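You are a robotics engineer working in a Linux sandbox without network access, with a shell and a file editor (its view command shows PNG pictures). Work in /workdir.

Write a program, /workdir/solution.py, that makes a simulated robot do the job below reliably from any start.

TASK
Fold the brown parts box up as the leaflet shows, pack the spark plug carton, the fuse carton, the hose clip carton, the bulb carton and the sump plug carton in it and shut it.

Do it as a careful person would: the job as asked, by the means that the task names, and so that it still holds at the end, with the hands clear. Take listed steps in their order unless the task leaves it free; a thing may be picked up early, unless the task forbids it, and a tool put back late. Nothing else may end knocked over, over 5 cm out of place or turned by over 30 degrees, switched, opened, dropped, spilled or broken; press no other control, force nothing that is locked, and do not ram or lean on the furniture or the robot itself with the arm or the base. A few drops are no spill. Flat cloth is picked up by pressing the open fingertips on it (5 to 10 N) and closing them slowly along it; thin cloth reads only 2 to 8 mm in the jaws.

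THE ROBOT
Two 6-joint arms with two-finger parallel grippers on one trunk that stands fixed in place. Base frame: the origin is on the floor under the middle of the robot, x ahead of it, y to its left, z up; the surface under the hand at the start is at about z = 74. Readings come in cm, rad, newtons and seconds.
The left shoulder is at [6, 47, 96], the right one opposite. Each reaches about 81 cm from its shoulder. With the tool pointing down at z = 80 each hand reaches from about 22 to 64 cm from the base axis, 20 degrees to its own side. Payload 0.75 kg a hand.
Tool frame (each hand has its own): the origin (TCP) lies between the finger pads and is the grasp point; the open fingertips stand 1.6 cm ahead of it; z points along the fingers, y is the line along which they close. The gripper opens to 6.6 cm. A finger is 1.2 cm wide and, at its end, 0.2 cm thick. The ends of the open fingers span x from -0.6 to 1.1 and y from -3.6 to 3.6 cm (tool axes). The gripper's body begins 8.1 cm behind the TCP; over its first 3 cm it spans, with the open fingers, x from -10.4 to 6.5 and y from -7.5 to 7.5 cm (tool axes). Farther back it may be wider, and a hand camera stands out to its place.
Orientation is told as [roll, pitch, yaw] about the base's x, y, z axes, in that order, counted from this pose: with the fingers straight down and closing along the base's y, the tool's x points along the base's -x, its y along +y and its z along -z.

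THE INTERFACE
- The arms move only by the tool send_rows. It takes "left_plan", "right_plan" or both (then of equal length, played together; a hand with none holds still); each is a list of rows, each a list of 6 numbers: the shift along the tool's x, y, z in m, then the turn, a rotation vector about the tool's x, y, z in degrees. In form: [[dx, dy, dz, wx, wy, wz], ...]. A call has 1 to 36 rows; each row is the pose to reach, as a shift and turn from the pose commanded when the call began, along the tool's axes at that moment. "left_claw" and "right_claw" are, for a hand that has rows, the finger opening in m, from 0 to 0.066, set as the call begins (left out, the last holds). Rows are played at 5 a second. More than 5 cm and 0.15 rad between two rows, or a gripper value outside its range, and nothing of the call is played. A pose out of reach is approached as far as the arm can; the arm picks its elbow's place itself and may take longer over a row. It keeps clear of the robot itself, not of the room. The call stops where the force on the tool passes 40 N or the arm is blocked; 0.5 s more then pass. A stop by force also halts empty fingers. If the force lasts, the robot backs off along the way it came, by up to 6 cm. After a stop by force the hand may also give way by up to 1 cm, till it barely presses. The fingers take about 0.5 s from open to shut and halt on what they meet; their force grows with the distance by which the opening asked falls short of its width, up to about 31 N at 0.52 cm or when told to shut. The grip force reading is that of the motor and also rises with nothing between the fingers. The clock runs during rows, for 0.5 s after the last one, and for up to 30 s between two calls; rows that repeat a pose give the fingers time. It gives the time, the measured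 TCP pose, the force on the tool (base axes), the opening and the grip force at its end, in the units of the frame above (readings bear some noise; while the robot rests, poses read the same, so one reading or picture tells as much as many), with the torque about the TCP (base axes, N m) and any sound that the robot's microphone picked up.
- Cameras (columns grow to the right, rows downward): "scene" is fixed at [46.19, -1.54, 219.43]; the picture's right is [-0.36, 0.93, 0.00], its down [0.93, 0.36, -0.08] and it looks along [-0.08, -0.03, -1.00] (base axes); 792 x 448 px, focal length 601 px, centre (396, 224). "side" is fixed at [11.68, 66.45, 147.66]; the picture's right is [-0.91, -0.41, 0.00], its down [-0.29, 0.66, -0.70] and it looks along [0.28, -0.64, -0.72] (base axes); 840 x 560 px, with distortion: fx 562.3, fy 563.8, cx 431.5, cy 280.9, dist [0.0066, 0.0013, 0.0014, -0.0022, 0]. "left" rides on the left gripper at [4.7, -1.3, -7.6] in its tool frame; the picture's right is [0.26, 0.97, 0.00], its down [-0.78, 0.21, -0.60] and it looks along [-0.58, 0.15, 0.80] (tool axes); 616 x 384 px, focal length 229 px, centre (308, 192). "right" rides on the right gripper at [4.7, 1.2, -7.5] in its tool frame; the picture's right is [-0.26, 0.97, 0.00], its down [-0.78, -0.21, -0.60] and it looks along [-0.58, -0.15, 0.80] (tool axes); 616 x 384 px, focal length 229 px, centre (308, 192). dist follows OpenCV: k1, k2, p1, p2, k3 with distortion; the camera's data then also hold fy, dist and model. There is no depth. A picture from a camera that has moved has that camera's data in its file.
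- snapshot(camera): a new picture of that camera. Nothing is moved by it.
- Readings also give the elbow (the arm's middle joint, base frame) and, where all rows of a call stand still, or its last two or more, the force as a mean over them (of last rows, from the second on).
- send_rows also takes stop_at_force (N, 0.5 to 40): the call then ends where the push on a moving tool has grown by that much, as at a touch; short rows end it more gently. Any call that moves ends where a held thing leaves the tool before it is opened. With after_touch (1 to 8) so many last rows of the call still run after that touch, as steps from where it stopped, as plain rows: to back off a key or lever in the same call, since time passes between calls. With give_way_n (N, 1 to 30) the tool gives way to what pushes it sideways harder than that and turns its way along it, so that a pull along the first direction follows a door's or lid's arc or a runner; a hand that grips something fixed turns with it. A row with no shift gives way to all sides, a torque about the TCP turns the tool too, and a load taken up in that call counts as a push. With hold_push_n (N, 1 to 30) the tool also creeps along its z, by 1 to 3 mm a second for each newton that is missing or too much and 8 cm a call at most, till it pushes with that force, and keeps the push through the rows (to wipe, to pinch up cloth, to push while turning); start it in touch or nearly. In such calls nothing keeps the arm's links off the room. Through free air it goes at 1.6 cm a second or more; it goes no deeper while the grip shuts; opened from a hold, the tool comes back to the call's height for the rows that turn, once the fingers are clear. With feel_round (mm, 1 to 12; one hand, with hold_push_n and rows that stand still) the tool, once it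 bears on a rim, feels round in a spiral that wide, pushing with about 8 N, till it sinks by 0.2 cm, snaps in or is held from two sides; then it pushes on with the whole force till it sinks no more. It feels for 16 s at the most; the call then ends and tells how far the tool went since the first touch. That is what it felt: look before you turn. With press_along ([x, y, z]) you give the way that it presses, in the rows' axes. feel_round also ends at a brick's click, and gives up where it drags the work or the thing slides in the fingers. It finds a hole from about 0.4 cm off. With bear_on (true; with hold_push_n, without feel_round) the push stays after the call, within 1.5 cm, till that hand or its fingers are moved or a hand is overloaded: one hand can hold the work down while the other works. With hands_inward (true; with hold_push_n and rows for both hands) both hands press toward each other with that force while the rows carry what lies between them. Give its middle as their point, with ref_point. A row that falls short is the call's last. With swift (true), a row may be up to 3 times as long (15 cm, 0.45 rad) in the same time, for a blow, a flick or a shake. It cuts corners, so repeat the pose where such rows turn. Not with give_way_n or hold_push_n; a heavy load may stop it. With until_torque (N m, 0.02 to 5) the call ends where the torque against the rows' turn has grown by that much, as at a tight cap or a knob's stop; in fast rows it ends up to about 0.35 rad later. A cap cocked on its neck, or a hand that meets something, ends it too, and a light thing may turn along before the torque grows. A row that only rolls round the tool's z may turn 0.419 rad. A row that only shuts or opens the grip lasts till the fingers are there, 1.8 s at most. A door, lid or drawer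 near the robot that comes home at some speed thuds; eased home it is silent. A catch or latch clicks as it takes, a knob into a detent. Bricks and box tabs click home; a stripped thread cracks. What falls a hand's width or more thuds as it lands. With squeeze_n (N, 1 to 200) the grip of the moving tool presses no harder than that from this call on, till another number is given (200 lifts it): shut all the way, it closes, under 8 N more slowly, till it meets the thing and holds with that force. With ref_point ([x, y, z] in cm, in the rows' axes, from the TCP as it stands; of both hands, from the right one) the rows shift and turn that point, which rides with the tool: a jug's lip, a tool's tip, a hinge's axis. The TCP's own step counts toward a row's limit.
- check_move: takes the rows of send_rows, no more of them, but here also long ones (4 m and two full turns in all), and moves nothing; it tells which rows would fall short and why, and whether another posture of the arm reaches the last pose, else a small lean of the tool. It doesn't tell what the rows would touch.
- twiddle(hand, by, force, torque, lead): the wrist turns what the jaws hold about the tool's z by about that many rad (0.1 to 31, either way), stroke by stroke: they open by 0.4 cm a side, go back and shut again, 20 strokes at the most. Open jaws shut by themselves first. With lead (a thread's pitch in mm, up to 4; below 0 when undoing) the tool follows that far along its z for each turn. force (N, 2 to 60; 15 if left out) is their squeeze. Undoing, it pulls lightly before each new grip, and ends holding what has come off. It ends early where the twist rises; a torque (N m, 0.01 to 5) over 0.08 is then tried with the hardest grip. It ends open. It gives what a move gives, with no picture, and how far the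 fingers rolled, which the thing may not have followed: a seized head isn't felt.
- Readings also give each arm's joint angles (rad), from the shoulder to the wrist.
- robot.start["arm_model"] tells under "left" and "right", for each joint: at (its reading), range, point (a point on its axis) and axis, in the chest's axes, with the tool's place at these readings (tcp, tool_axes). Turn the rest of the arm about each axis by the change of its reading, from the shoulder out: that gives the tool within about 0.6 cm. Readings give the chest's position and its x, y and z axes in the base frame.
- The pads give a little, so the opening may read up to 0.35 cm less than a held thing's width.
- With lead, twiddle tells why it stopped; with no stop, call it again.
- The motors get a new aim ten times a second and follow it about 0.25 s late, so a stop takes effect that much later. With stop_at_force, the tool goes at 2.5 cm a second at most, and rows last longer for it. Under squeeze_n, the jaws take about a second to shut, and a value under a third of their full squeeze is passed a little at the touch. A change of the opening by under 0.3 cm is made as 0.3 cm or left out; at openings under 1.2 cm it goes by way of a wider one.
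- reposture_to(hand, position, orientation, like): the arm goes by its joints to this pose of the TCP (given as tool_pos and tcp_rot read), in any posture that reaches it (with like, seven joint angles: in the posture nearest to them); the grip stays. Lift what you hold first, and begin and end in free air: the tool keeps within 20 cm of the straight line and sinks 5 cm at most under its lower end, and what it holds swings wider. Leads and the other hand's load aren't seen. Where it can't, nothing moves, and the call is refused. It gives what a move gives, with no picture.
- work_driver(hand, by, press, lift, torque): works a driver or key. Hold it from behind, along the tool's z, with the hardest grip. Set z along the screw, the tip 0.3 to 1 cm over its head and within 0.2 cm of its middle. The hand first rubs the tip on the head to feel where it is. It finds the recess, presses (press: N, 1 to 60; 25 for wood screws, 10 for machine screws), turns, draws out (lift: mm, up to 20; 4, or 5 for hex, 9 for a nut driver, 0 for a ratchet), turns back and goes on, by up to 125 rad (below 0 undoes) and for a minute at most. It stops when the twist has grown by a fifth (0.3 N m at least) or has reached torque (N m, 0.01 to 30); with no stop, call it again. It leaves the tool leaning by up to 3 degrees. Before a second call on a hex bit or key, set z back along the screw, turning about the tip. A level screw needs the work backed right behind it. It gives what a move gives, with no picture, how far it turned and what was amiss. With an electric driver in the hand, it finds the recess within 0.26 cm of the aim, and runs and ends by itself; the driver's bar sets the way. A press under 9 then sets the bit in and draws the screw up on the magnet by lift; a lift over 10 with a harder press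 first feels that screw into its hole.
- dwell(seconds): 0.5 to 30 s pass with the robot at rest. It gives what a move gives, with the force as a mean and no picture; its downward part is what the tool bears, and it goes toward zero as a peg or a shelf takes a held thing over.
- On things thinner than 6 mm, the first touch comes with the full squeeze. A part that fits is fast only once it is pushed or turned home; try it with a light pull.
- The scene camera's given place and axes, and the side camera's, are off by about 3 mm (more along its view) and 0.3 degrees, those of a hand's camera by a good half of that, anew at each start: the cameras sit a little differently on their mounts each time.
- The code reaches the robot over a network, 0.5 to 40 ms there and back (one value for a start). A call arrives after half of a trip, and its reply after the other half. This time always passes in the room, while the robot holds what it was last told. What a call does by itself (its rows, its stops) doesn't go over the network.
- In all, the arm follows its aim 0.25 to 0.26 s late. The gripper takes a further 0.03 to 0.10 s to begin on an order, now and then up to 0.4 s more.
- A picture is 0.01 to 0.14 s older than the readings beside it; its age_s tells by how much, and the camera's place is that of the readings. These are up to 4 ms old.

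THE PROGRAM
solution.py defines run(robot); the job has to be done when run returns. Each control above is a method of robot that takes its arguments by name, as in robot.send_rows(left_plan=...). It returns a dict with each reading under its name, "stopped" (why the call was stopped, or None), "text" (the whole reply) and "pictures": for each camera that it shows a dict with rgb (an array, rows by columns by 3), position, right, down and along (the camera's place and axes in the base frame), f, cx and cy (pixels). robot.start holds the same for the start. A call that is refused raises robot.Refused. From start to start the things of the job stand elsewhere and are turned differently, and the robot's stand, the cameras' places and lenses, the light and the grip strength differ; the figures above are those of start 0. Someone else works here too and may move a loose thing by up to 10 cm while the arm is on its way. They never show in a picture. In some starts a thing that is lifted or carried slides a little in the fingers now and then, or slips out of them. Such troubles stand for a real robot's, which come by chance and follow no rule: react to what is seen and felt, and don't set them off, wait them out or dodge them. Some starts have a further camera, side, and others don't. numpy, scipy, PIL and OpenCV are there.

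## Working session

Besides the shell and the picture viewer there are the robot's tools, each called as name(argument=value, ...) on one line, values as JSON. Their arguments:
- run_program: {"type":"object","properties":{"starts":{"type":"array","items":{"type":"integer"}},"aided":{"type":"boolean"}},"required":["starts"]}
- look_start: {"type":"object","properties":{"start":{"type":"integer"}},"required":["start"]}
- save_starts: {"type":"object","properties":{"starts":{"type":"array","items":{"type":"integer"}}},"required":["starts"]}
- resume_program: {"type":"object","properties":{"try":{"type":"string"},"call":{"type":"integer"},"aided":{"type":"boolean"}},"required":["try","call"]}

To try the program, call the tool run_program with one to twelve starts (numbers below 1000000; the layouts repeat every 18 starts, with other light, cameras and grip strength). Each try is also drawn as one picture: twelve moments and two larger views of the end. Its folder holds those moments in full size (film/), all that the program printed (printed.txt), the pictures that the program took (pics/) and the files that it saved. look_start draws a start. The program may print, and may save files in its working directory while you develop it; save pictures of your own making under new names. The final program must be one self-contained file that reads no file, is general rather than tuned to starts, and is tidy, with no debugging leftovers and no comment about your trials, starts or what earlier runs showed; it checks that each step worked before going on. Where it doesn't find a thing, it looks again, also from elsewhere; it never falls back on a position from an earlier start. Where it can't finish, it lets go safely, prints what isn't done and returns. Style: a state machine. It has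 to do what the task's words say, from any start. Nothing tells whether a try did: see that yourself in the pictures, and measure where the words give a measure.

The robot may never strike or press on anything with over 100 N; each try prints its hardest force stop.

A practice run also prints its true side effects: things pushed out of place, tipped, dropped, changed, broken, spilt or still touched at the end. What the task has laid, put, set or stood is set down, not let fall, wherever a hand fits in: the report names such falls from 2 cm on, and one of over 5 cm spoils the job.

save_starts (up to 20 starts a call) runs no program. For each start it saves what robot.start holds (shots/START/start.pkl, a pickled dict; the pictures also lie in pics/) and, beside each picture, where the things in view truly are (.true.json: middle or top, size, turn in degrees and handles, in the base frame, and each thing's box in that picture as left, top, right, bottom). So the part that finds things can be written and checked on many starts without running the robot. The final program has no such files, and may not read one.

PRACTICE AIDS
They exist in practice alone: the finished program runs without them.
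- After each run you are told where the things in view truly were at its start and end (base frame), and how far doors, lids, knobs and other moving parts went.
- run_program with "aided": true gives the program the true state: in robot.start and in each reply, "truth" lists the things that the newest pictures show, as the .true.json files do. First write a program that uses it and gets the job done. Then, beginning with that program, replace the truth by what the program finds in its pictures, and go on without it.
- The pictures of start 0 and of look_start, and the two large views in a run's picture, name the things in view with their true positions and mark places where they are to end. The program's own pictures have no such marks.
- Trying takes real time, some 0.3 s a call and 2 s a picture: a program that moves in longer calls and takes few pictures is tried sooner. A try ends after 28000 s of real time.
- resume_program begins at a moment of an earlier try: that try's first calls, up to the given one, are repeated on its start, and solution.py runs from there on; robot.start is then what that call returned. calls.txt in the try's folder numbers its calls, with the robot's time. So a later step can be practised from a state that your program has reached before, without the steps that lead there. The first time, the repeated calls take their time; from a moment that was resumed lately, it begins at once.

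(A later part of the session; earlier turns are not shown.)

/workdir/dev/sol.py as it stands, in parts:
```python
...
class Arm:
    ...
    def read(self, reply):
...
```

```bash
cd /workdir; cat solution.py; echo ------; cat dev/devjob.py; wc -l src/*.py
```

```text
import sys; sys.path.insert(0,'/workdir/dev')
from devjob import *
@practice
def run(g):
    Job.TRIES=2
    H=['back','lid','flap','near wing','far wing','near back ear','far back ear']
    for n in ('lift_lid','raise_back','close_lid'): watched(g,n,H,['scene']+(['side'] if n=='close_lid' and 'side' in g.robot.start['pictures'] else []))
    g.run()
------
import sys, pickle, time, traceback, glob, functools, os
sys.path.insert(0,'/workdir/dev')
import sol
from sol import *
np.set_printoptions(precision=2,suppress=True,linewidth=200)
def truth_angles(T,mirror):
    m={'front':'front wall','top':'wall top','inner':'inner wall','back':'back wall','lid':'lid','flap':'lid flap'}
    for s in (1,-1):
        w='right' if s*mirror>0 else 'left'
        for p,q in (('side','side'),('front ear','front ear'),('back ear','back ear'),('wing','lid wing')): m[sided(p,s)]=f'{w} {q}'
    return {k:T['brown parts box '+v]['now'] for k,v in m.items() if 'brown parts box '+v in T}
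class Proxy:
    def __init__(s,r): s.r=r; s.start=r.start; s.Refused=r.Refused; s.n=0; s.T={}; s.fresh={}; s.clock=0; s.job=None; s.watch=None; s.cams=['scene']
    def __getattr__(s,name):
        f=getattr(s.r,name)
        def call(**k):
            s.n+=1; x=f(**k); s.clock=x.get('clock',s.clock)
            if x.get('truth'):
                t=x['truth']; s.fresh={a['name']:a for a in (t['things'] if isinstance(t,dict) else t)}; s.T.update(s.fresh)
            if x.get('stopped'): print(f'   !! call {s.n} stopped:',x['stopped'],'|',x['text'][:150].replace('\n',' '))
            for h in re.findall(r'heard:.*',x['text']): print(f'   !! call {s.n}',h)
            if name!='snapshot':
                j=s.job; extra=''
                if s.watch:
                    for cam in s.cams:
                        y=s.r.snapshot(camera=cam); s.n+=1; t=y['truth']; s.T.update({a['name']:a for a in (t['things'] if isinstance(t,dict) else t)})
                        pickle.dump(dict(n=s.n,tag=j.stack[-1] if j.stack else '',cam=cam,pic=y['pictures'][cam],T=dict(s.T)),open('watch.pkl','ab'))
                    t=truth_angles(s.T,j.box.mirror); b=s.T['brown parts box']
                    extra=f" || {j.box.local(np.array(b['centre']))[:2]} {math.degrees(wrap(math.radians(b['yaw'])-j.box.yaw)):.0f} "+' '.join(f"{t.get(h,-99):.0f}" for h in s.watch)
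                with open('trace.txt','a') as o:
                    for a in j.arms:
                        if name=='send_rows' and a.name+'_plan' in k:
                            b=j.box; L=(lambda p:b.local(p)) if b else (lambda p:p); A=b.axes if b else np.eye(3)
                            q=np.delete(x[a.name+'_joint angles'],2); P=a.forward(q+a.offset)
                            o.write(f"{s.n} {s.clock:.0f} {'/'.join(j.stack[-2:])} {a.name[0]} rows {len(k[a.name+'_plan'])} goal {L(a.goal.p)} off {(P.p-a.goal.p)@A} F {np.array(x[a.name+'_ft_force'])@A} push {a.push@A} gap {x[a.name+'_finger_gap']}{extra}\n")
            return x
        return call
class Dev(Job):
    stack=[]
    def __init__(s,robot):
        p=Proxy(robot); super().__init__(p); p.job=s; s.pics=[]
    def keep(s,tag):
        d={k:v for k,v in s.__dict__.items() if k not in('robot','pics')}
        pickle.dump((s.robot.n,tag,d),open('states.pkl','ab'))
    def resume(s,run,n):
        f=open(glob.glob(f'/workdir/runs/{run:03d}_start{startno()}/states.pkl')[0],'rb'); st=None
        while True:
            try: k,tag,d=pickle.load(f)
            except EOFError: break
            if k==n: st=d
        s.__dict__.update(st); s.robot.n=n
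    def logpic(s,p,cam):
        pickle.dump(dict(n=s.robot.n,tag='/'.join(s.stack[-2:]),cam=cam,pic=p.data,pose=tuple(p.pose),slack=p.slack,box=copy.deepcopy(s.box),cartons=copy.deepcopy(s.cartons),T=dict(s.robot.T),fresh=list(s.robot.fresh),arms=copy.deepcopy(s.arms)),open('log.pkl','ab')); return p
    def hand_picture(s,arm): return s.logpic(super().hand_picture(arm),arm.name)
    def scene_picture(s): return s.logpic(super().scene_picture(),'scene')
    def boxerr(s):
        b=s.robot.T.get('brown parts box'); o=f'box {s.box.centre[:2]} {math.degrees(s.box.yaw):.1f}'
        if b: o+=f" err {s.box.centre[:2]-b['centre'][:2]} {math.degrees(wrap(s.box.yaw-math.radians(b['yaw']))):.1f}"
        return o
    def look(s,ranges=None,viewer=None,*a,**k):
        r=super().look(ranges,viewer,*a,**k); t=truth_angles(s.robot.T,s.box.mirror)
        print(f'      look@{s.robot.n}',s.boxerr(),' '.join(f"{h}={r[h]:.0f}({t.get(h,'')})" for h in HINGES if h in (ranges or {}) or abs(t.get(h,r[h])-r[h])>7)); return r
    def carterr(s,c):
        t=s.robot.T.get(c.name+' carton'); o=f'{c.name} {c.pose.p} {c.size}'
        if t: o+=f" err {c.pose.p-t['centre']} {(math.degrees(math.atan2(c.pose.R[1,0],c.pose.R[0,0]))-t['yaw']+90)%180-90:.0f} tilt {t.get('tilt')}"
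        return o
    def spot(s,arm,c,*a,**k):
        r=super().spot(arm,c,*a,**k); print(f'      spot@{s.robot.n} moved {r:.1f}',s.carterr(c)); return r
    def find_cartons(s):
        super().find_cartons()
        for c in s.cartons: print('      ',s.carterr(c))
    def calibrate_on_blank(s):
        super().calibrate_on_blank(); print('      ',s.boxerr())
        for a in s.arms: print('      ',a.name,np.degrees(a.offset),a.mount[:3],np.degrees(a.mount[3:]))
    def pry(s,*a,**k):
        e=super().pry(*a,**k); print('      ground %.2f'%e.root[2]); return e
def traced(name):
    def f(s,*a,**k):
        args=[x if isinstance(x,(int,str)) else round(x,1) if isinstance(x,float) else x.name if hasattr(x,'name') else x if type(x) is tuple else '' for x in a]
        print('  '*len(s.stack)+f'{name}{[x for x in args if x!=""] or ""} @{s.robot.n} t={s.robot.clock:.0f}'); s.keep(name)
        s.stack.append(name)
        try: return getattr(Job,name)(s,*a,**k)
        finally: s.stack.pop()
    return f
for name in [x.name.lower() for x in State]+'come_clear take_stock drag_box set_aside slide transfer set_down hold_down start_panel raise_side crease_side turn_front_ear sweep_back_ear raise_front roll_front clamp_front latch_front crease_lid_panel lift_lid raise_back close_lid pack_carton'.split():
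    if hasattr(Job,name): setattr(Dev,name,traced(name))
def practice(body):
    def run(robot):
        sys.stdout=open('out.txt','w',buffering=1); t0=time.time(); g=Dev(robot)
        try: body(g)
        except SystemError as e: print('ABORT',e)
        except Exception: print(traceback.format_exc()[-1500:])
        g.keep('end'); print('end @%d t=%.0f real %.0f cpu %.0f'%(g.robot.n,g.robot.clock,time.time()-t0,time.process_time()))
    return run
def loadlog(run,name='log.pkl'):
    f=open(glob.glob(f'/workdir/runs/{run}*/{name}')[0],'rb'); L=[]
    while True:
        try: L.append(pickle.load(f))
        except EOFError: return L

def startno(): return int(os.getcwd().rsplit('start',1)[1])
def watched(g,name,hinges,cams=('scene',)):
    f=getattr(g,name)
    def w(*a,**k):
        g.robot.watch=hinges; g.robot.cams=list(cams)
        try: return f(*a,**k)
        finally: g.robot.watch=None
    setattr(g,name,w)
   87 src/a_geometry.py
  454 src/b_vision.py
  277 src/c_motion.py
  279 src/d_workplace.py
  212 src/e_cartons.py
  355 src/f_folding.py
  179 src/g_job.py
 1843 total
```

```bash
cd /workdir/dev; python - <<'E'
s=open('devjob.py').read()
s=s.replace("if k not in('robot','pics')}","if k not in('robot','pics') and not callable(v)}")
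open('devjob.py','w').write(s)
E
cat dry2.py | head -80; cat /workdir/src/a_geometry.py /workdir/src/g_job.py
```

```text
"""dry run: ideal arms, truth instead of vision"""
import traceback,sys,json,pickle,time
from sol import *
from scipy.spatial.distance import cdist
np.set_printoptions(precision=1,suppress=True,linewidth=200)
class Fake:
    class Refused(Exception): pass
    def __init__(s,n): s.start=pickle.load(open(f'/workdir/shots/{n}/start.pkl','rb'))
def truth(n):
    import glob
    T={}
    for f in glob.glob(f'/workdir/shots/{n}/pics/*.true.json'): T.update({t['name']:t for t in json.load(open(f))['things']})
    return T
REST={'side':92,'front ear':88,'back ear':95,'wing':95,'flap':76}
class Dry(Job):
    TRIES=1
    def __init__(s,n,verbose=0):
        super().__init__(Fake(n)); s.T=truth(n); s.verbose=verbose; s.t=0; s.calls=0; s.npic=0; s.clear(); s.moves=[]; s.stack=[]
    def clear(s): s.where={}; s.w=dict(apart=99,low=99,plat=99,leaf=0,q1=0,cart=99)
    def reposture(s,arm,p): arm.q=arm.inverse(Pose(p,TOOL_DOWN)); arm.restart()
    def dwell(s,t): s.t+=t; s.calls+=1
    def settle(s,*a): s.t+=1; s.calls+=1
    def find_blank(s):
        s.bench,s.leaflet=bench_maps(Picture(s.robot.start['pictures']['scene'])); b=s.T['brown parts box']
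        s.box=Box(vec(*b['centre'][:2],74),math.radians(b['yaw']))
        for c in s.cartons:
            t=s.T.get(c.name+' carton'); c.pose=Pose(vec(*t['centre']),rot(Z*math.radians(t['yaw'])))
    def calibrate_on_blank(s):
        for arm in s.arms:
            for offset, away, across, roll in CALIBRATION_VIEWS:
                point = s.box.centre + vec(*offset) * [1, arm.side, 1]
                out = unit((point - arm.shoulder) * [1, 1, 0])
                axes = frame(-Z + out * away + np.cross(Z, out) * across * arm.side, rot(Z * math.radians(roll * arm.side)) @ -out)
                s.swing(arm, arm.raised(Pose(point, axes), 0), claw=OPEN, rest=2)
            s.stow(arm)
    def find_cartons(s): pass
    def spot(s,*a): s.npic+=1; return 0.
    def hand_picture(s,a): return None
    def look(s,ranges=None,viewer=None):
        s.npic+=3
        for h in ranges or {}:
            if ranges[h][1]<=45: s.box.angle[h]=20
            elif ranges[h][1]>100: s.box.angle[h]=[v for k,v in REST.items() if k in h][0]
        return s.box.angle
    def pinch(s,arm,what): s.go(arm,[arm.goal],claw=0,rest=4)
    def transfer(s,c,plan):
        s.moves.append(f'{c.name}:{plan.arm.name[0]}:{plan.cost:.1f}'); s.cw=c.size[1]; c.fit=lambda *a:(None,0); s.cur=c
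        r=super().transfer(c,plan); s.cw=0; s.cur=None; return r
    def slide(s,c): s.moves.append(f'SLIDE {c.name}'); s.cur=c; super().slide(c); s.cur=None
    cw=0; cur=None
    def clamp_front(s): s.cw=1; super().clamp_front(); s.cw=0
    def play(s,*plans,**o):
        n=max(len(p.rows) for p in plans); w=s.w; s.t+=n*.2+.5; s.calls+=1
        for p in plans:
            if p.claw is not None: p.arm.gap=max(p.claw,s.cw)
            if p.push is not None: p.arm.push=p.push
        if s.box is None or s.cartons[0].pose is None: return
        others=cKDTree(np.vstack([c.points() for c in s.cartons if c is not s.cur and c not in s.packed]+[np.zeros((1,3))]))
        for k in range(n):
            for p in plans:
                A=p.arm; q=p.rows[min(k,len(p.rows)-1)]
                if abs(q-A.wanted).max()>.5: print('JUMP',s.stack,A.name,A.wanted,q)
                A.q=A.wanted=q; w['q1']=max(w['q1'],q[1])
            P={A:A.pose.p+gripper_points(A.gap)@A.pose.R.T for A in s.arms}
            old=dict(w)
            if np.linalg.norm(s.arms[0].pose.p-s.arms[1].pose.p)<35: w['apart']=min(w['apart'],cdist(*P.values()).min())
            for p in plans:
                A=p.arm; x=P[A]; b=x[gripper_points(A.gap)[:,2]<-7]; w['low']=min(w['low'],b[:,2].min()-74)
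                w['plat']=min(w['plat'],np.hypot((x[:,0]-18).clip(0),(x[:,2]-83.3).clip(0)).min()); w['leaf']=max(w['leaf'],(x[:,0]-.8*(x[:,2]-74))[abs(x[:,1])<46].max(initial=0))
                w['cart']=min(w['cart'],others.query(x,distance_upper_bound=9)[0].min())
            for key in w:
                if w[key]!=old[key]: s.where[key]=' '.join(f'{f.name}:{f.lineno}' for f in traceback.extract_stack()[:-1] if 'sol.py' in f.filename and f.name not in('run','go','swing'))[-75:]+f' row {k}/{n}'
def traced(name):
    def f(s,*a,**k):
        s.clear(); s.stack=[name]; t=s.t
        try: return getattr(Job,name)(s,*a,**k)
        finally:
            w=s.w; bad=[f'\n        {k} {s.where[k]}' for k,b in dict(apart=w['apart']<1.3,low=w['low']<1.5,plat=w['plat']<1.3,leaf=w['leaf']>59.5 and name!='pack',cart=w['cart']<1).items() if b]
            if s.verbose or bad: print('  ',name,f't {s.t-t:.0f}',' '.join(f'{k} {v:.1f}' if k!='q1' else f'q1 {v:.2f}' for k,v in w.items()),*bad)
    return f
"""Fold the parts box, pack the five cartons and shut the lid.

Lengths are in cm, forces in N, hinge and tool angles in degrees, joint angles in rad.
"""
import copy
import math
import re
from collections import Counter, namedtuple
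from enum import Enum
from functools import partial
from itertools import product

import cv2
import numpy as np
from scipy.optimize import least_squares
from scipy.spatial import cKDTree
from scipy.spatial.transform import Rotation

TABLE = 74.0
HANDS = ('left', 'right')
X, Y, Z = np.eye(3)


class Trouble(Exception):
    """A step did not work out; it may be tried again."""


# ---------------------------------------------------------------- geometry

Pose = namedtuple('Pose', 'p R')


def vec(*values):
    return np.array(values, float)


def unit(v):
    return v / (np.linalg.norm(v, axis=-1, keepdims=True) + 1e-12)


def dot(a, b):
    return (a * b).sum(-1)


def cos(degrees):
    return math.cos(math.radians(degrees))


def sin(degrees):
    return math.sin(math.radians(degrees))


def wrap(rad):
    return (rad + math.pi) % (2 * math.pi) - math.pi


def rot(rotvec):
    """Rotation matrix of a rotation vector in rad."""
    return cv2.Rodrigues(np.asarray(rotvec, float))[0]


def rotvec(R):
    return Rotation.from_matrix(R).as_rotvec()


def turn_between(a, b):
    return math.acos(np.clip((np.trace(a.T @ b) - 1) / 2, -1, 1))


def frame(z, x):
    """Right-handed axes with the given z, and x as near to the given one as can be."""
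    z = unit(z)
    x = unit(x - z * (z @ x))
    return np.column_stack([x, np.cross(z, x), z])


def lean(degrees, toward):
    """Direction of fingers that point down while the gripper's body leans toward a side."""
    return -Z * cos(degrees) - unit(toward) * sin(degrees)


def grid(*spans, step):
    """Points that fill a block, given its (low, high) span along each axis."""
    axes = [np.linspace(low, high, int((high - low) / step) + 2) for low, high in spans]
    return np.stack(np.meshgrid(*axes), -1).reshape(-1, len(spans))


# ---------------------------------------------------------------- the job

class State(Enum):
    SURVEY = 'find the blank and calibrate the arms'
    SIDES = 'fold the sides up'
    FRONT_EARS = 'turn the front ears in'
    FRONT_WALL = 'roll the front wall over the ears'
    BACK_EARS = 'turn the back ears in'
    LID_PANELS = "fold the lid's wings and flap"
    BACK_WALL = 'raise the back wall'
    PACK = 'pack the cartons'
    SHUT = 'shut the lid'
    DONE = 'take the hands away'


# The hinges that a step works on, with the range in which a failure may leave each.
UNSURE = {State.SIDES: {'side': (0, 111), 'front ear': (-33, 54)},
          State.FRONT_EARS: {'front ear': (-33, 120)},
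          State.FRONT_WALL: {'front': (0, 93)},
          State.BACK_EARS: {'back ear': (-45, 120)},
          State.LID_PANELS: {'wing': (0, 120), 'flap': (0, 120)},
          State.BACK_WALL: {'back': (0, 90)},
          State.SHUT: {'back': (0, 93), 'lid': (0, 93)}}


class Job(Folding):
    """The state machine: each state does its step, checks it and names the next state."""

    TRIES = 3

    def run(self, state=State.SURVEY):
        failures = Counter()
        while state is not State.DONE:
            try:
                if failures[state] and state is not State.SURVEY:
                    self.take_stock(state)
                state = getattr(self, state.name.lower())()
            except (Trouble, self.robot.Refused) as trouble:
                print(f'Could not {state.value}: {trouble}')
                failures[state] += 1
                self.come_clear()
                if failures[state] >= self.TRIES:
                    steps = list(State)
                    print('Not done:', '; '.join(step.value for step in steps[steps.index(state):-1]))
                    return
        print('The box is folded, packed and shut.')

    def come_clear(self):
        """Ease off, let go of whatever is held, and take both hands away."""
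        for arm in self.arms:
            try:
                if self.carrying and self.carrying[0] is arm:
                    self.put_back()
                self.play(arm.line([arm.goal], push=NO_PUSH, rest=2))
                self.play(arm.line([arm.goal], claw=min(arm.gap + 2.5, OPEN), rest=2))
                if arm.goal.p[2] < TABLE + 20:
                    self.draw_back(arm, 6)
                    self.rise(arm, 6)
            except (Trouble, self.robot.Refused) as trouble:
                print(f'Could not free the {arm.name} hand: {trouble}')
        for arm in self.arms:
            try:
                self.stow(arm)
            except (Trouble, self.robot.Refused) as trouble:
                print(f'Could not stow the {arm.name} hand: {trouble}')

    def take_stock(self, state):
        """Find everything anew after a failure, with the folds that the failed step may have changed."""
        self.look()
        self.find_cartons()
        self.stand_by(self.front)
        self.look({hinge: span for hinge in HINGES for name, span in UNSURE.get(state, {}).items()
                   if hinge in (name, sided(name, 1), sided(name, -1))})

    def overbend(self, hinge, crease, top, low, aim):
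        """Crease a hinge until it rests at no less than an angle, farther over each time."""
        for _ in range(3):
            if self.box.angle[hinge] >= low:
                return
            crease(top)
            top = min(top + max(0, aim - self.box.angle[hinge]) / 0.6, top + 15, 168)
        if self.box.angle[hinge] < low - 6:
            raise Trouble(f'the {hinge} springs back to {self.box.angle[hinge]:.0f} degrees')

    def survey(self):
        for arm in self.arms:
            self.reposture(arm, vec(20, 66 * arm.side, 104))
        self.scene_pose = None
        self.find_blank()
        self.calibrate_on_blank()
        self.find_cartons()
        return State.SIDES

    def sides(self):
        self.bring_box_to(FOLDING_PLACE)
        self.hold_down(self.rear, 2.5)
        for side in (1, -1):
            self.stand_by(self.front)
            if self.box.angle[sided('side', side)] < 50:
                self.raise_side(side)
            self.overbend(sided('side', side), partial(self.crease_side, side), 150, 84, 92)
        self.let_go(self.rear)
        return State.FRONT_EARS

    def front_ears(self):
        self.bring_box_to(FOLDING_PLACE, 1.8)
        self.hold_down(self.rear, 15)
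        for side in (-1, 1):
            self.overbend(sided('front ear', side), partial(self.turn_front_ear, side), 151, 79, 88)
        self.swing(self.front, self.tool((0, -19, 11), lean(12, -Y)), claw=4.6)
        self.let_go(self.rear)
        return State.FRONT_WALL

    def front_wall(self):
        self.bring_box_to(FOLDING_PLACE, 1.8)
        self.hold_down(self.rear, 2.5)
        if self.box.angle['inner'] < 40:
            self.raise_front()
        self.roll_front()
        self.clamp_front()
        self.latch_front()
        sprung = dict(self.box.angle)
        self.box.angle.update(zip(FRONT_CHAIN, (90, 90, 90)))
        if self.look({'front': (35, 95)})['front'] < 80:
            self.box.angle = sprung
            raise Trouble('the tabs do not hold')
        return State.BACK_EARS

    def back_ears(self):
        self.bring_box_to(FOLDING_PLACE, 2.2)
        self.reach(self.front, self.on_wall_top(-6, 7), 4, 0, 0.4)
        self.press_wall_top(22)
        for side in (1, -1):
            self.overbend(sided('back ear', side), partial(self.sweep_back_ear, side), 156, 86, 95)
        self.stand_by(self.rear)
        self.let_go(self.front, 5)
        return State.LID_PANELS

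    def lid_panels(self):
        self.look()
        self.bring_box_to(FOLDING_PLACE, 1.4)
        self.hold_down(self.front, 16, 38)
        wings = [(sided('wing', side), Edge(vec(side * 9.69, 19.8, 0), side * X, 4.51, -Y, 6.4, 7, 10), 28, 10, 150, 87, 95)
                 for side in (1, -1)]
        flap = ('flap', Edge(vec(0, 26.49, 0), Y, 4.51, X, 6.4, 7, 9), 0, 30, 124, 68, 76)
        for hinge, edge, aside, last_tilt, top, low, aim in wings + [flap]:
            self.stand_by(self.rear, edge.x)
            edge = self.start_panel(self.rear, edge, [hinge], 42, 0.35)
            crease = partial(self.crease_lid_panel, hinge, edge, aside=aside, last_tilt=last_tilt)
            self.overbend(hinge, crease, top, low, aim)
        self.let_go(self.front)
        return State.BACK_WALL

    def back_wall(self):
        self.bring_box_to(PACKING_PLACE)
        self.hold_down(self.front, 0, 22)
        self.lift_lid()
        self.raise_back()
        self.let_go(self.front, 12)
        self.box.angle['back'] = 45
        if self.look({'back': (0, 90)}, self.front)['back'] < 25:
            raise Trouble('the back wall stays down')
        return State.PACK

    def pack(self):
        for carton in self.cartons:
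            if carton not in self.packed:
                self.pack_carton(carton)
        return State.SHUT

    def shut(self):
        self.stow_all(but=self.front)
        self.close_lid()
        self.stow(*self.arms)
        return State.DONE


def run(robot):
    Job(robot).run()
```

```bash
cd /workdir; cat src/f_folding.py
```

```text
# ---------------------------------------------------------------- folding

# A flat panel as a fingertip meets it: a point on its hinge, the way out to its edge and how far
# that is, the tool's x, the opening and the tool's lean, and the push that makes the edge stick.
Edge = namedtuple('Edge', 'root out length x gap tilt push')
FRONT_CHAIN = ('front', 'top', 'inner')
FINGER_UNDER = 0.55  # height at which a fingertip slides under a lifted edge


def bearing(degrees):
    """Direction across the box, from the lid's way up and over toward the front."""
    return vec(0, cos(degrees), sin(degrees))


class Folding(CartonHandling):
    """The folds. Card springs back, so each one is bent well past square and held for a while."""

    SET_TIME = 9

    def edge_tip(self, edge, radius, height, tilt=None, aside=0):
        """The pose with the outer fingertip at a distance from the hinge and at a height."""
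        fingers = -unit(Z + edge.out * math.tan(math.radians(tilt or edge.tilt)) + Y * math.tan(math.radians(aside)))
        return self.tool(edge.root + edge.out * radius + Z * height + Y * aside / 11, fingers, edge.x, edge.out, edge.gap)

    def pry(self, arm, edge, lift, push, curl=0.0):
        """Start a flat panel by friction: push a fingertip against its cut edge and rise with it.

        Gives the edge with its root at the height at which the fingertip met the table.
        """
        holder, length, out = self.other(arm), edge.length, edge.out
        self.reach(arm, self.edge_tip(edge, length + 0.9, 1.2), 7, edge.gap)
        self.go(arm, [self.edge_tip(edge, length + 0.7, -0.25)], -2 * Z, step=0.5, rest=2)
        edge = edge._replace(root=edge.root + Z * (arm.pose.p[2] - arm.goal.p[2] - 0.25))
        self.go(arm, [self.edge_tip(edge, length + 0.1, -0.1)], -3 * out - 2 * Z, step=0.3, rest=1)

        def press(poses, angle, force, upward, **how):
            force = -(out * cos(angle) + Z * sin(angle)) * force + (Z * cos(angle) - out * sin(angle)) * upward
            self.play(self.plan(arm, poses, force, **how),
                      self.plan(holder, [holder.goal], -force * [0.6, 0.6, 0] - 27 * Z))

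        def on_arc(angle, loose=0.0):
            radius = length * cos(curl * angle / 2)
            return self.edge_tip(edge, radius * cos(angle) + loose, radius * sin(angle))

        press([self.edge_tip(edge, length, -0.1)], 0, push, -2, rest=2)
        for start, end, step in ((0, 10, 0.16), (10, 22, 0.16), (22, lift, 0.4)):
            press([on_arc((start + end) / 2), on_arc(end)], 0.8 * end, push * (1 - start / 90), 2,
                  step=step, rest=3 * (end == lift))
        press([on_arc(lift, 0.3)], 0, 0, 0, rest=1)
        self.go(arm, [self.edge_tip(edge, length + 1, length * sin(lift))], step=1.5)
        return edge

    def start_panel(self, arm, edge, hinges, lift, gap_needed, curl=0.0):
        """Pry until the panel's edge stays clear of the table by a gap, harder each time."""
        def is_up():
            R, t = (each[list(PANELS).index(hinges[-1])] for each in self.box.frames())
            return (R @ (edge.root + edge.out * edge.length) + t)[2] > TABLE + gap_needed

        felt, extras = edge, [0, 2, 3.5]
        while not is_up():
            if not extras:
                raise Trouble(f'the {hinges[-1]} does not come up')
            felt = self.pry(arm, edge, lift, edge.push + extras.pop(0), curl)
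            self.look({hinge: (0, 45) for hinge in hinges}, arm)
        return felt

    # ---- sides and ears

    def ear_grip(self, side, angle, back=0.0):
        """The grip on a front ear's root that stays the same while its side is raised to an angle."""
        fingers = lean(38, -Y)
        bend = math.degrees(math.atan(cos(angle) * cos(38) / sin(38)))
        up, inward = vec(side * cos(angle), 0, sin(angle)), vec(-side * sin(angle), 0, cos(angle))
        along, face = -Y * cos(bend) + inward * sin(bend), inward * cos(bend) + Y * sin(bend)
        point = vec(side * 10.17, -7.09, CARD / 2) + 3.7 * up + 1.6 * along - fingers * back
        return self.tool(point, fingers, np.cross(fingers, face), depth=1.2)

    def raise_side(self, side):
        """Lift the front ear, take hold of it and carry the side up by it."""
        arm, ear = self.front, sided('front ear', side)
        edge = Edge(vec(side * 12.6, -7.09, 0), -Y, 5.99, X, 4.6, 12, 6)
        ground = self.start_panel(arm, edge, [ear], 46, 0.9).root[2]

        def under(y, height):
            return self.tool((side * 13.87, y, ground + height), lean(38, -Y), X, -Y, 4.6)

        self.go(arm, [under(-15, 3), under(-14.2, FINGER_UNDER)], claw=4.6, step=1.5, rest=1, learn=True)
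        self.go(arm, [under(-12, FINGER_UNDER - 0.1), under(-10.9, FINGER_UNDER)], step=0.5)
        self.go(arm, [self.ear_grip(side, 0, 1.3)], claw=1.6, step=0.4, rest=1)
        self.go(arm, [self.ear_grip(side, 0)], step=0.4, rest=1)
        self.pinch(arm, ear)
        for start, end, force in ((0, 15, 3), (15, 35, 4.5), (35, 60, 4.5), (60, 85, 3), (85, 108, 1)):
            way = unit(self.box.axes.T @ (self.ear_grip(side, end + 1).p - self.ear_grip(side, end - 1).p))
            self.go(arm, [self.ear_grip(side, angle) for angle in np.linspace(start, end, 5)[1:]], force * way, step=0.5)
        self.dwell(4)
        self.relax(arm)
        self.go(arm, [self.ear_grip(side, 90)], claw=OPEN, rest=1)
        self.box.angle[sided('back ear', side)] = -27  # it has trailed on the table

    def crease_side(self, side, top):
        """With the open fingers astride a raised side, press it over to an angle with the outer one."""
        arm, x = self.front, self.box.axes.T @ self.ear_grip(side, 90).R[:, 0]

        def outside(angle):
            point = (side * (10.17 + 3.9 * cos(angle) + 0.15 * sin(angle)), -2.5, 0.3 + 3.9 * sin(angle) - 0.15 * cos(angle))
            return self.tool(point, lean(38, -Y), x, side * X)

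        self.go(arm, [self.tool((side * 13.8, -2.5, 3.4), lean(38, -Y), x, side * X)], claw=OPEN)
        for start, end, force in ((75, 90, 2), (90, 125, 3), (125, top, 10)):
            self.go(arm, [outside(angle) for angle in np.linspace(start, end, 4)[1:]],
                    force * vec(-side * sin(end), 0, cos(end)), step=0.5, rest=1)
        self.dwell(self.SET_TIME)
        self.go(arm, [outside(top - 10)], NO_PUSH)
        self.go(arm, [outside(angle) for angle in np.arange(top - 20, 65, -10)])
        self.rise(arm, 8)
        self.look({sided('side', side): (0, 120), sided('front ear', side): (-35, 55)}, arm)

    def turn_front_ear(self, side, top):
        """Grip an upright ear from above and swing it in about its hinge."""
        arm, ear = self.front, sided('front ear', side)
        wall = self.box.angle[sided('side', side)]

        def grip(angle):
            along = vec(-side * sin(angle), -cos(angle), 0)
            return self.tool(vec(side * (10.17 + 4 * cos(wall)), -7.09, 3.2) + 4.7 * along, -Z, -side * along)

        first = max(self.box.angle[ear], -14)
        self.reach(arm, grip(first), 6, 6.2 if first < 50 else 3, 0.2)
        self.pinch(arm, ear)
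        self.go(arm, [grip(angle) for angle in (*np.arange(first + 10, top, 10), top)], step=0.8, turn=0.11, rest=1)
        self.dwell(self.SET_TIME)
        self.go(arm, [grip(angle) for angle in (*np.arange(top - 10, 90, -10), 88)], step=0.8, turn=0.11, rest=1)
        self.go(arm, [arm.goal], claw=2, rest=2)
        self.rise(arm, 7)
        self.look({ear: (0, 130)}, arm)

    def sweep_back_ear(self, side, top):
        """Push a back ear round with the closed fingers."""
        arm = self.rear

        def behind(angle, clear=0.0):
            along, inward = vec(-side * sin(angle), cos(angle), 0), vec(-side * cos(angle), -sin(angle), 0)
            point = vec(side * 10.17, 7.09, 2.1) + 4.6 * along - inward * (0.7 + clear)
            return self.tool(point, lean(35, Y - 0.4 * side * X))

        first = self.box.angle[sided('back ear', side)] - 25
        self.reach(arm, behind(first - 5, 1.3), 7, 0, 0.4)
        self.go(arm, [behind(angle) for angle in (*np.arange(first, top, 15), top)],
                vec(-side * cos(top), -sin(top), 0), rest=1)
        self.dwell(self.SET_TIME)
        self.go(arm, [behind(angle) for angle in np.arange(top - 10, 55, -15)], NO_PUSH)
        self.rise(arm, 8)
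        self.look({sided('back ear', side): (0, 130)}, arm)

    # ---- the rolled front wall

    @staticmethod
    def on_inner_wall(folds, along, off=0.0, x=5.6):
        """A point on the inner wall, given the angles of front wall, wall top and inner wall."""
        front, top, inner = 180 - np.cumsum(folds)
        return (vec(x, -7.42, CARD / 2) + 5.3 * bearing(front) + 0.68 * bearing(top)
                + along * bearing(inner) + off * bearing(inner + 90))

    def inner_grip(self, folds, back=0.0):
        return self.tool(self.on_inner_wall(folds, 2.9 + back), lean(90 - sum(folds), -Y), depth=1.2)

    def inner_grips(self, start, end, count=3):
        return [self.inner_grip(folds) for folds in np.linspace(start, end, count + 1)[1:]]

    def raise_front(self):
        """Lift the inner wall's edge, take hold of it, stand the front wall up and crease the inner wall."""
        arm = self.front
        edge = Edge(vec(0, -7.42, 0), -Y, 11.15, X, 4.6, 12, 6)
        ground = self.start_panel(arm, edge, ['front', 'inner'], 36, 0.9, curl=0.85).root[2]

        def under(point):
            return self.tool(point, lean(45, -Y), X, -Y, 4.6)

        self.swing(arm, under((5.6, -20.5, 4)), claw=4.6)
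        self.go(arm, [under((5.6, -19.5, ground + FINGER_UNDER))], rest=1, learn=True)
        self.go(arm, [under((5.6, -17.6, ground + FINGER_UNDER - 0.1)), under(self.on_inner_wall((14, 5, 5), 3.7, 0.3))],
                1.5 * Y, step=0.5)
        taken, upright, bent, over, rest = (32, 7, 6), (87, 6, 5), (55, 8, 35), (27, 10, 83), (42, 6, 47)
        self.go(arm, [self.inner_grip(taken, 1.2)], claw=1.6, step=0.5, rest=1)
        self.go(arm, [self.inner_grip(taken)], NO_PUSH, step=0.4, rest=1)
        self.pinch(arm, 'inner wall')
        self.go(arm, self.inner_grips(taken, upright, 5), 2 * Y, step=0.7)
        self.dwell(4)
        self.go(arm, self.inner_grips(upright, bent) + self.inner_grips(bent, over), -2 * Z, step=0.4)
        self.dwell(5)
        self.go(arm, self.inner_grips(over, rest), NO_PUSH)
        self.go(arm, [self.inner_grip(rest, 1), self.inner_grip(rest, 5)], claw=4)
        self.box.angle.update(zip(FRONT_CHAIN, rest))

    def astride_front(self, folds, shift=0.0):
        """Pose and opening with one finger on the inner wall and the other low on the front wall."""
        upright = folds if folds[0] >= 86 else (86, 14, 56)
        foot = vec(5.6, -7.42, CARD / 2) + 2.7 * bearing(180 - upright[0]) + 0.15 * bearing(270 - upright[0])
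        span = self.on_inner_wall(upright, 3, 0.15) - foot
        tilt, gap = np.clip(math.degrees(math.atan2(span[2], span[1])), 0, 60), np.linalg.norm(span)
        return self.tool(self.on_inner_wall(folds, 3, 0.15) + shift, lean(tilt, -Y), X, Y, gap), gap

    def roll_front(self):
        """Close the fingers astride the front wall, so that the inner wall curls down over the ears."""
        arm, rest = self.front, (42, 6, 47)
        approach = [self.astride_front(rest, shift)[0] for shift in (vec(0, -7, 6), vec(0, -6, 1), -3 * Y)]
        self.go(arm, approach, claw=self.astride_front(rest)[1], step=2, rest=1)
        self.go(arm, [self.astride_front(folds)[0] for folds in (rest, (58, 8, 49), (72, 11, 52), (86, 14, 56))],
                vec(0, 1.5, -2), step=0.7)
        for folds in ((88, 15, 70), (88, 16, 85), (88, 18, 100), (88, 22, 115), (88, 35, 120)):
            pose, gap = self.astride_front(folds)
            self.go(arm, [pose], -3 * Z * (folds[2] < 110), claw=gap, step=0.5, turn=0.06, rest=1)
            if arm.force[2] > 22:
                raise Trouble('the inner wall jams')

    def clamp_front(self):
        """Slide the fingers down the rolled wall and squeeze it shut; the tabs ride over the floor."""
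        arm = self.front

        def astride(y, z, inward=0.0):
            return self.tool((5.4, y, z), lean(22, X + inward * Y))

        self.box.angle.update(zip(FRONT_CHAIN, (52, 35, 82)))  # as it springs back if it is let go
        self.go(arm, [astride(-6.7, 2.8)], -2 * Z, claw=2.6, rest=1)
        self.go(arm, [astride(-6.3, 1.0, 0.3)], -4 * Z, claw=3.6, step=0.4, rest=1)
        for _ in range(3):
            self.go(arm, [astride(-6.9, 1.0, 0.3)], NO_PUSH, claw=0, rest=10)
            if 0.5 < arm.gap < 1.15:
                return self.go(arm, [astride(-7.05, 1.0)], rest=1)
            self.go(arm, [arm.goal], claw=arm.gap + 0.5, rest=2)
        raise Trouble('the front wall does not close up')

    def latch_front(self):
        """Let the rear hand take over the inner wall's foot, then press the tabs into their slots."""
        front, rear = self.front, self.rear

        def foot(y, z):
            return self.tool((-4.5, y, z), lean(44, Y + 0.2 * X))

        self.relax(rear)
        self.go(rear, [self.tool((0, 2.5, 1.5), lean(30, Y)), foot(0, 1.5), foot(-5, 1.0)], step=1.5, rest=1, learn=True)
        self.go(rear, [foot(-6.3, 0.8)], -2 * Y, step=0.3, rest=2)
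        self.go(rear, [foot(-6.3, 0.45)], vec(0, -3, -11), step=0.3, rest=2)
        self.go(front, [front.goal], claw=2.2, rest=2)
        self.draw_back(front, 8)
        self.go(front, [self.on_wall_top(-7.5, 8), self.on_wall_top(-6, 7)], claw=0, step=2, rest=1, learn=True)
        self.press_wall_top(35)
        self.dwell(2)
        self.go(rear, [rear.goal], -2 * Y, rest=5)
        self.go(rear, [foot(-5.6, 0.8)], NO_PUSH, step=0.1)
        self.draw_back(rear, 6)
        self.rise(rear, 8)
        self.dwell(3)
        self.let_go(front, 5)

    def on_wall_top(self, y, z, x=4.5):
        return self.tool((x, y, z), lean(52, -Y))

    def press_wall_top(self, force, x=4.5):
        """Bear on the front wall's top, harder step by step, until the arm feels a force."""
        arm, push = self.front, 0.4 * force
        self.go(arm, [self.on_wall_top(-6, 5.5, x)], -5 * Z, step=0.3, rest=1)
        for _ in range(4):
            self.go(arm, [self.on_wall_top(-6, 5.35, x)], -push * Z, rest=3)
            missing = force - np.linalg.norm(arm.force)
            if missing < 1.5:
                return
            push += 0.8 * missing

    # ---- wings, flap and lid

    def crease_lid_panel(self, hinge, edge, top, aside, last_tilt):
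        """Slide the outer fingertip under a pried wing or flap and carry it over to an angle."""
        arm, length = self.rear, edge.length

        def outside(angle):
            radius = length - 1.1
            return self.edge_tip(edge, radius * cos(angle) + 0.15 * sin(angle), radius * sin(angle) + 0.15 * (1 - cos(angle)),
                                 np.interp(angle, (90, 160), (edge.tilt, last_tilt)), np.interp(angle, (60, 110), (0, aside)))

        self.go(arm, [self.edge_tip(edge, length + 0.9, 1.2)], claw=edge.gap, step=1.5, learn=True)
        self.go(arm, [self.edge_tip(edge, length + 0.5, 0.25)], step=0.5, rest=1)
        self.go(arm, [self.edge_tip(edge, length - 0.3, 0.2), outside(24), outside(40), outside(60)], -3 * edge.out, step=0.5)
        for start, end in ((60, top - 45), (top - 45, top)):
            self.go(arm, [outside(angle) for angle in np.linspace(start, end, 4)[1:]],
                    4 * (Z * cos(end) - edge.out * sin(end)), step=0.65, rest=int(end == top))
        self.dwell(self.SET_TIME)
        self.go(arm, [outside(angle) for angle in np.arange(top - 15, 0.6 * top - 25, -15)], NO_PUSH, step=0.9)
        self.rise(arm, 6)
        self.look({hinge: (0, 125)}, arm)

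    def behind_lid(self, back, lid=0.0, along=10.5, off=0.0):
        """The pose with the closed fingertips on the lid's outer face, at these two folds."""
        point = (vec(0, 7.42, CARD / 2) + 5.27 * bearing(back) + along * bearing(back + lid)
                 + (0.15 + off) * bearing(back + lid - 90))
        return self.tool(point, lean(np.interp(back + lid, (10, 40, 120, 180), (35, 45, 45, 25)), Y))

    def lift_lid(self):
        """Lift the lid by its flap, so that it stays far enough up for a finger to get under."""
        arm, flap = self.rear, self.box.angle['flap']

        def grip(back, out=0.0):
            direction = bearing(max(flap, 100) + 0.6 * back if back else flap + 8)
            return self.tool(vec(0, 7.42, CARD / 2) + 19.07 * bearing(back) + (2.4 + out) * direction, -direction, depth=1.2)

        self.reach(arm, grip(0, 1), 5, 4, 0.3)
        self.go(arm, [grip(0)])
        self.pinch(arm, 'flap')
        self.go(arm, [grip(back) for back in (9, 18, 27, 37)], Z, step=1.2, rest=1)
        self.dwell(4)
        self.go(arm, [grip(24), grip(11)], NO_PUSH, step=1.5)
        self.go(arm, [grip(11), grip(11, 5)], claw=4, step=1.5)

    def raise_back(self):
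        """Get the closed fingers under the lifted lid and stand the back wall up."""
        arm, behind = self.rear, self.behind_lid
        self.swing(arm, behind(22, 0, 22), claw=0)
        self.go(arm, [behind(4, 0, 16.5)], step=2.5, learn=True)
        self.go(arm, [behind(1, 0, 15.5)], rest=1)
        self.go(arm, [behind(1.3, 0, 13.4), behind(10, 0, 11.5), *map(behind, (20, 35, 50, 65, 80, 90)), behind(90, 14)],
                -Y, step=1.2, rest=1)
        self.dwell(self.SET_TIME)
        self.go(arm, [*map(behind, (85, 70, 55, 40)), behind(25, 0, 17)], NO_PUSH, step=2)
        self.rise(arm, 10)

    def on_flap(self, lid, flap, along=3.0):
        point = vec(0, 7.42, 5.42) + 13.8 * bearing(90 + lid) + along * bearing(90 + lid + flap) + 0.3 * bearing(lid + flap)
        return self.tool(point, lean(58, -Y))

    def close_lid(self):
        """Sweep the lid over; the front hand steadies the box, then bends the flap in past the wall."""
        front, rear, behind = self.front, self.rear, self.behind_lid
        self.reach(front, self.on_wall_top(-6, 7, 0), 4, 0, 0.4)
        self.press_wall_top(16, 0)
        self.reach(rear, behind(self.box.angle['back'] - 26, 0, 17), 8, 0, 0.5)
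        self.go(rear, [behind(back) for back in (25, 40, 55, 70, 80, 88) if back > self.box.angle['back'] - 25], -Y, step=1.5)
        self.go(rear, [behind(90, lid) for lid in (10, 20, 30, 40, 50)], -2 * Z)
        self.box.angle.update(back=90, lid=50)
        self.relax(front)
        self.draw_back(front, 3)
        self.go(front, [self.on_flap(50, 50)], step=2)
        self.go(front, [self.on_flap(50, 84), self.on_flap(50, 106)], Y, step=0.6)
        self.play(self.plan(rear, [behind(90, lid) for lid in (58, 66, 74)], -2.5 * Z, step=0.5, rest=1),
                  self.plan(front, [self.on_flap(58, 108), self.on_flap(66, 108, 2.7), self.on_flap(74, 108, 2.3)], step=0.5))
        self.go(rear, [behind(90, 80)], step=0.4, rest=1)
        self.relax(front)
        self.draw_back(front, 3.5)
        self.go(rear, [behind(90, 90)], step=0.4, rest=1)
        self.go(rear, [rear.goal], vec(0, -1, -7), rest=3)
        self.dwell(self.SET_TIME)
        self.relax(rear)
        self.go(rear, [behind(90, 90, off=12)], rest=2)
        self.box.angle.update(back=90, lid=90, flap=90)
```

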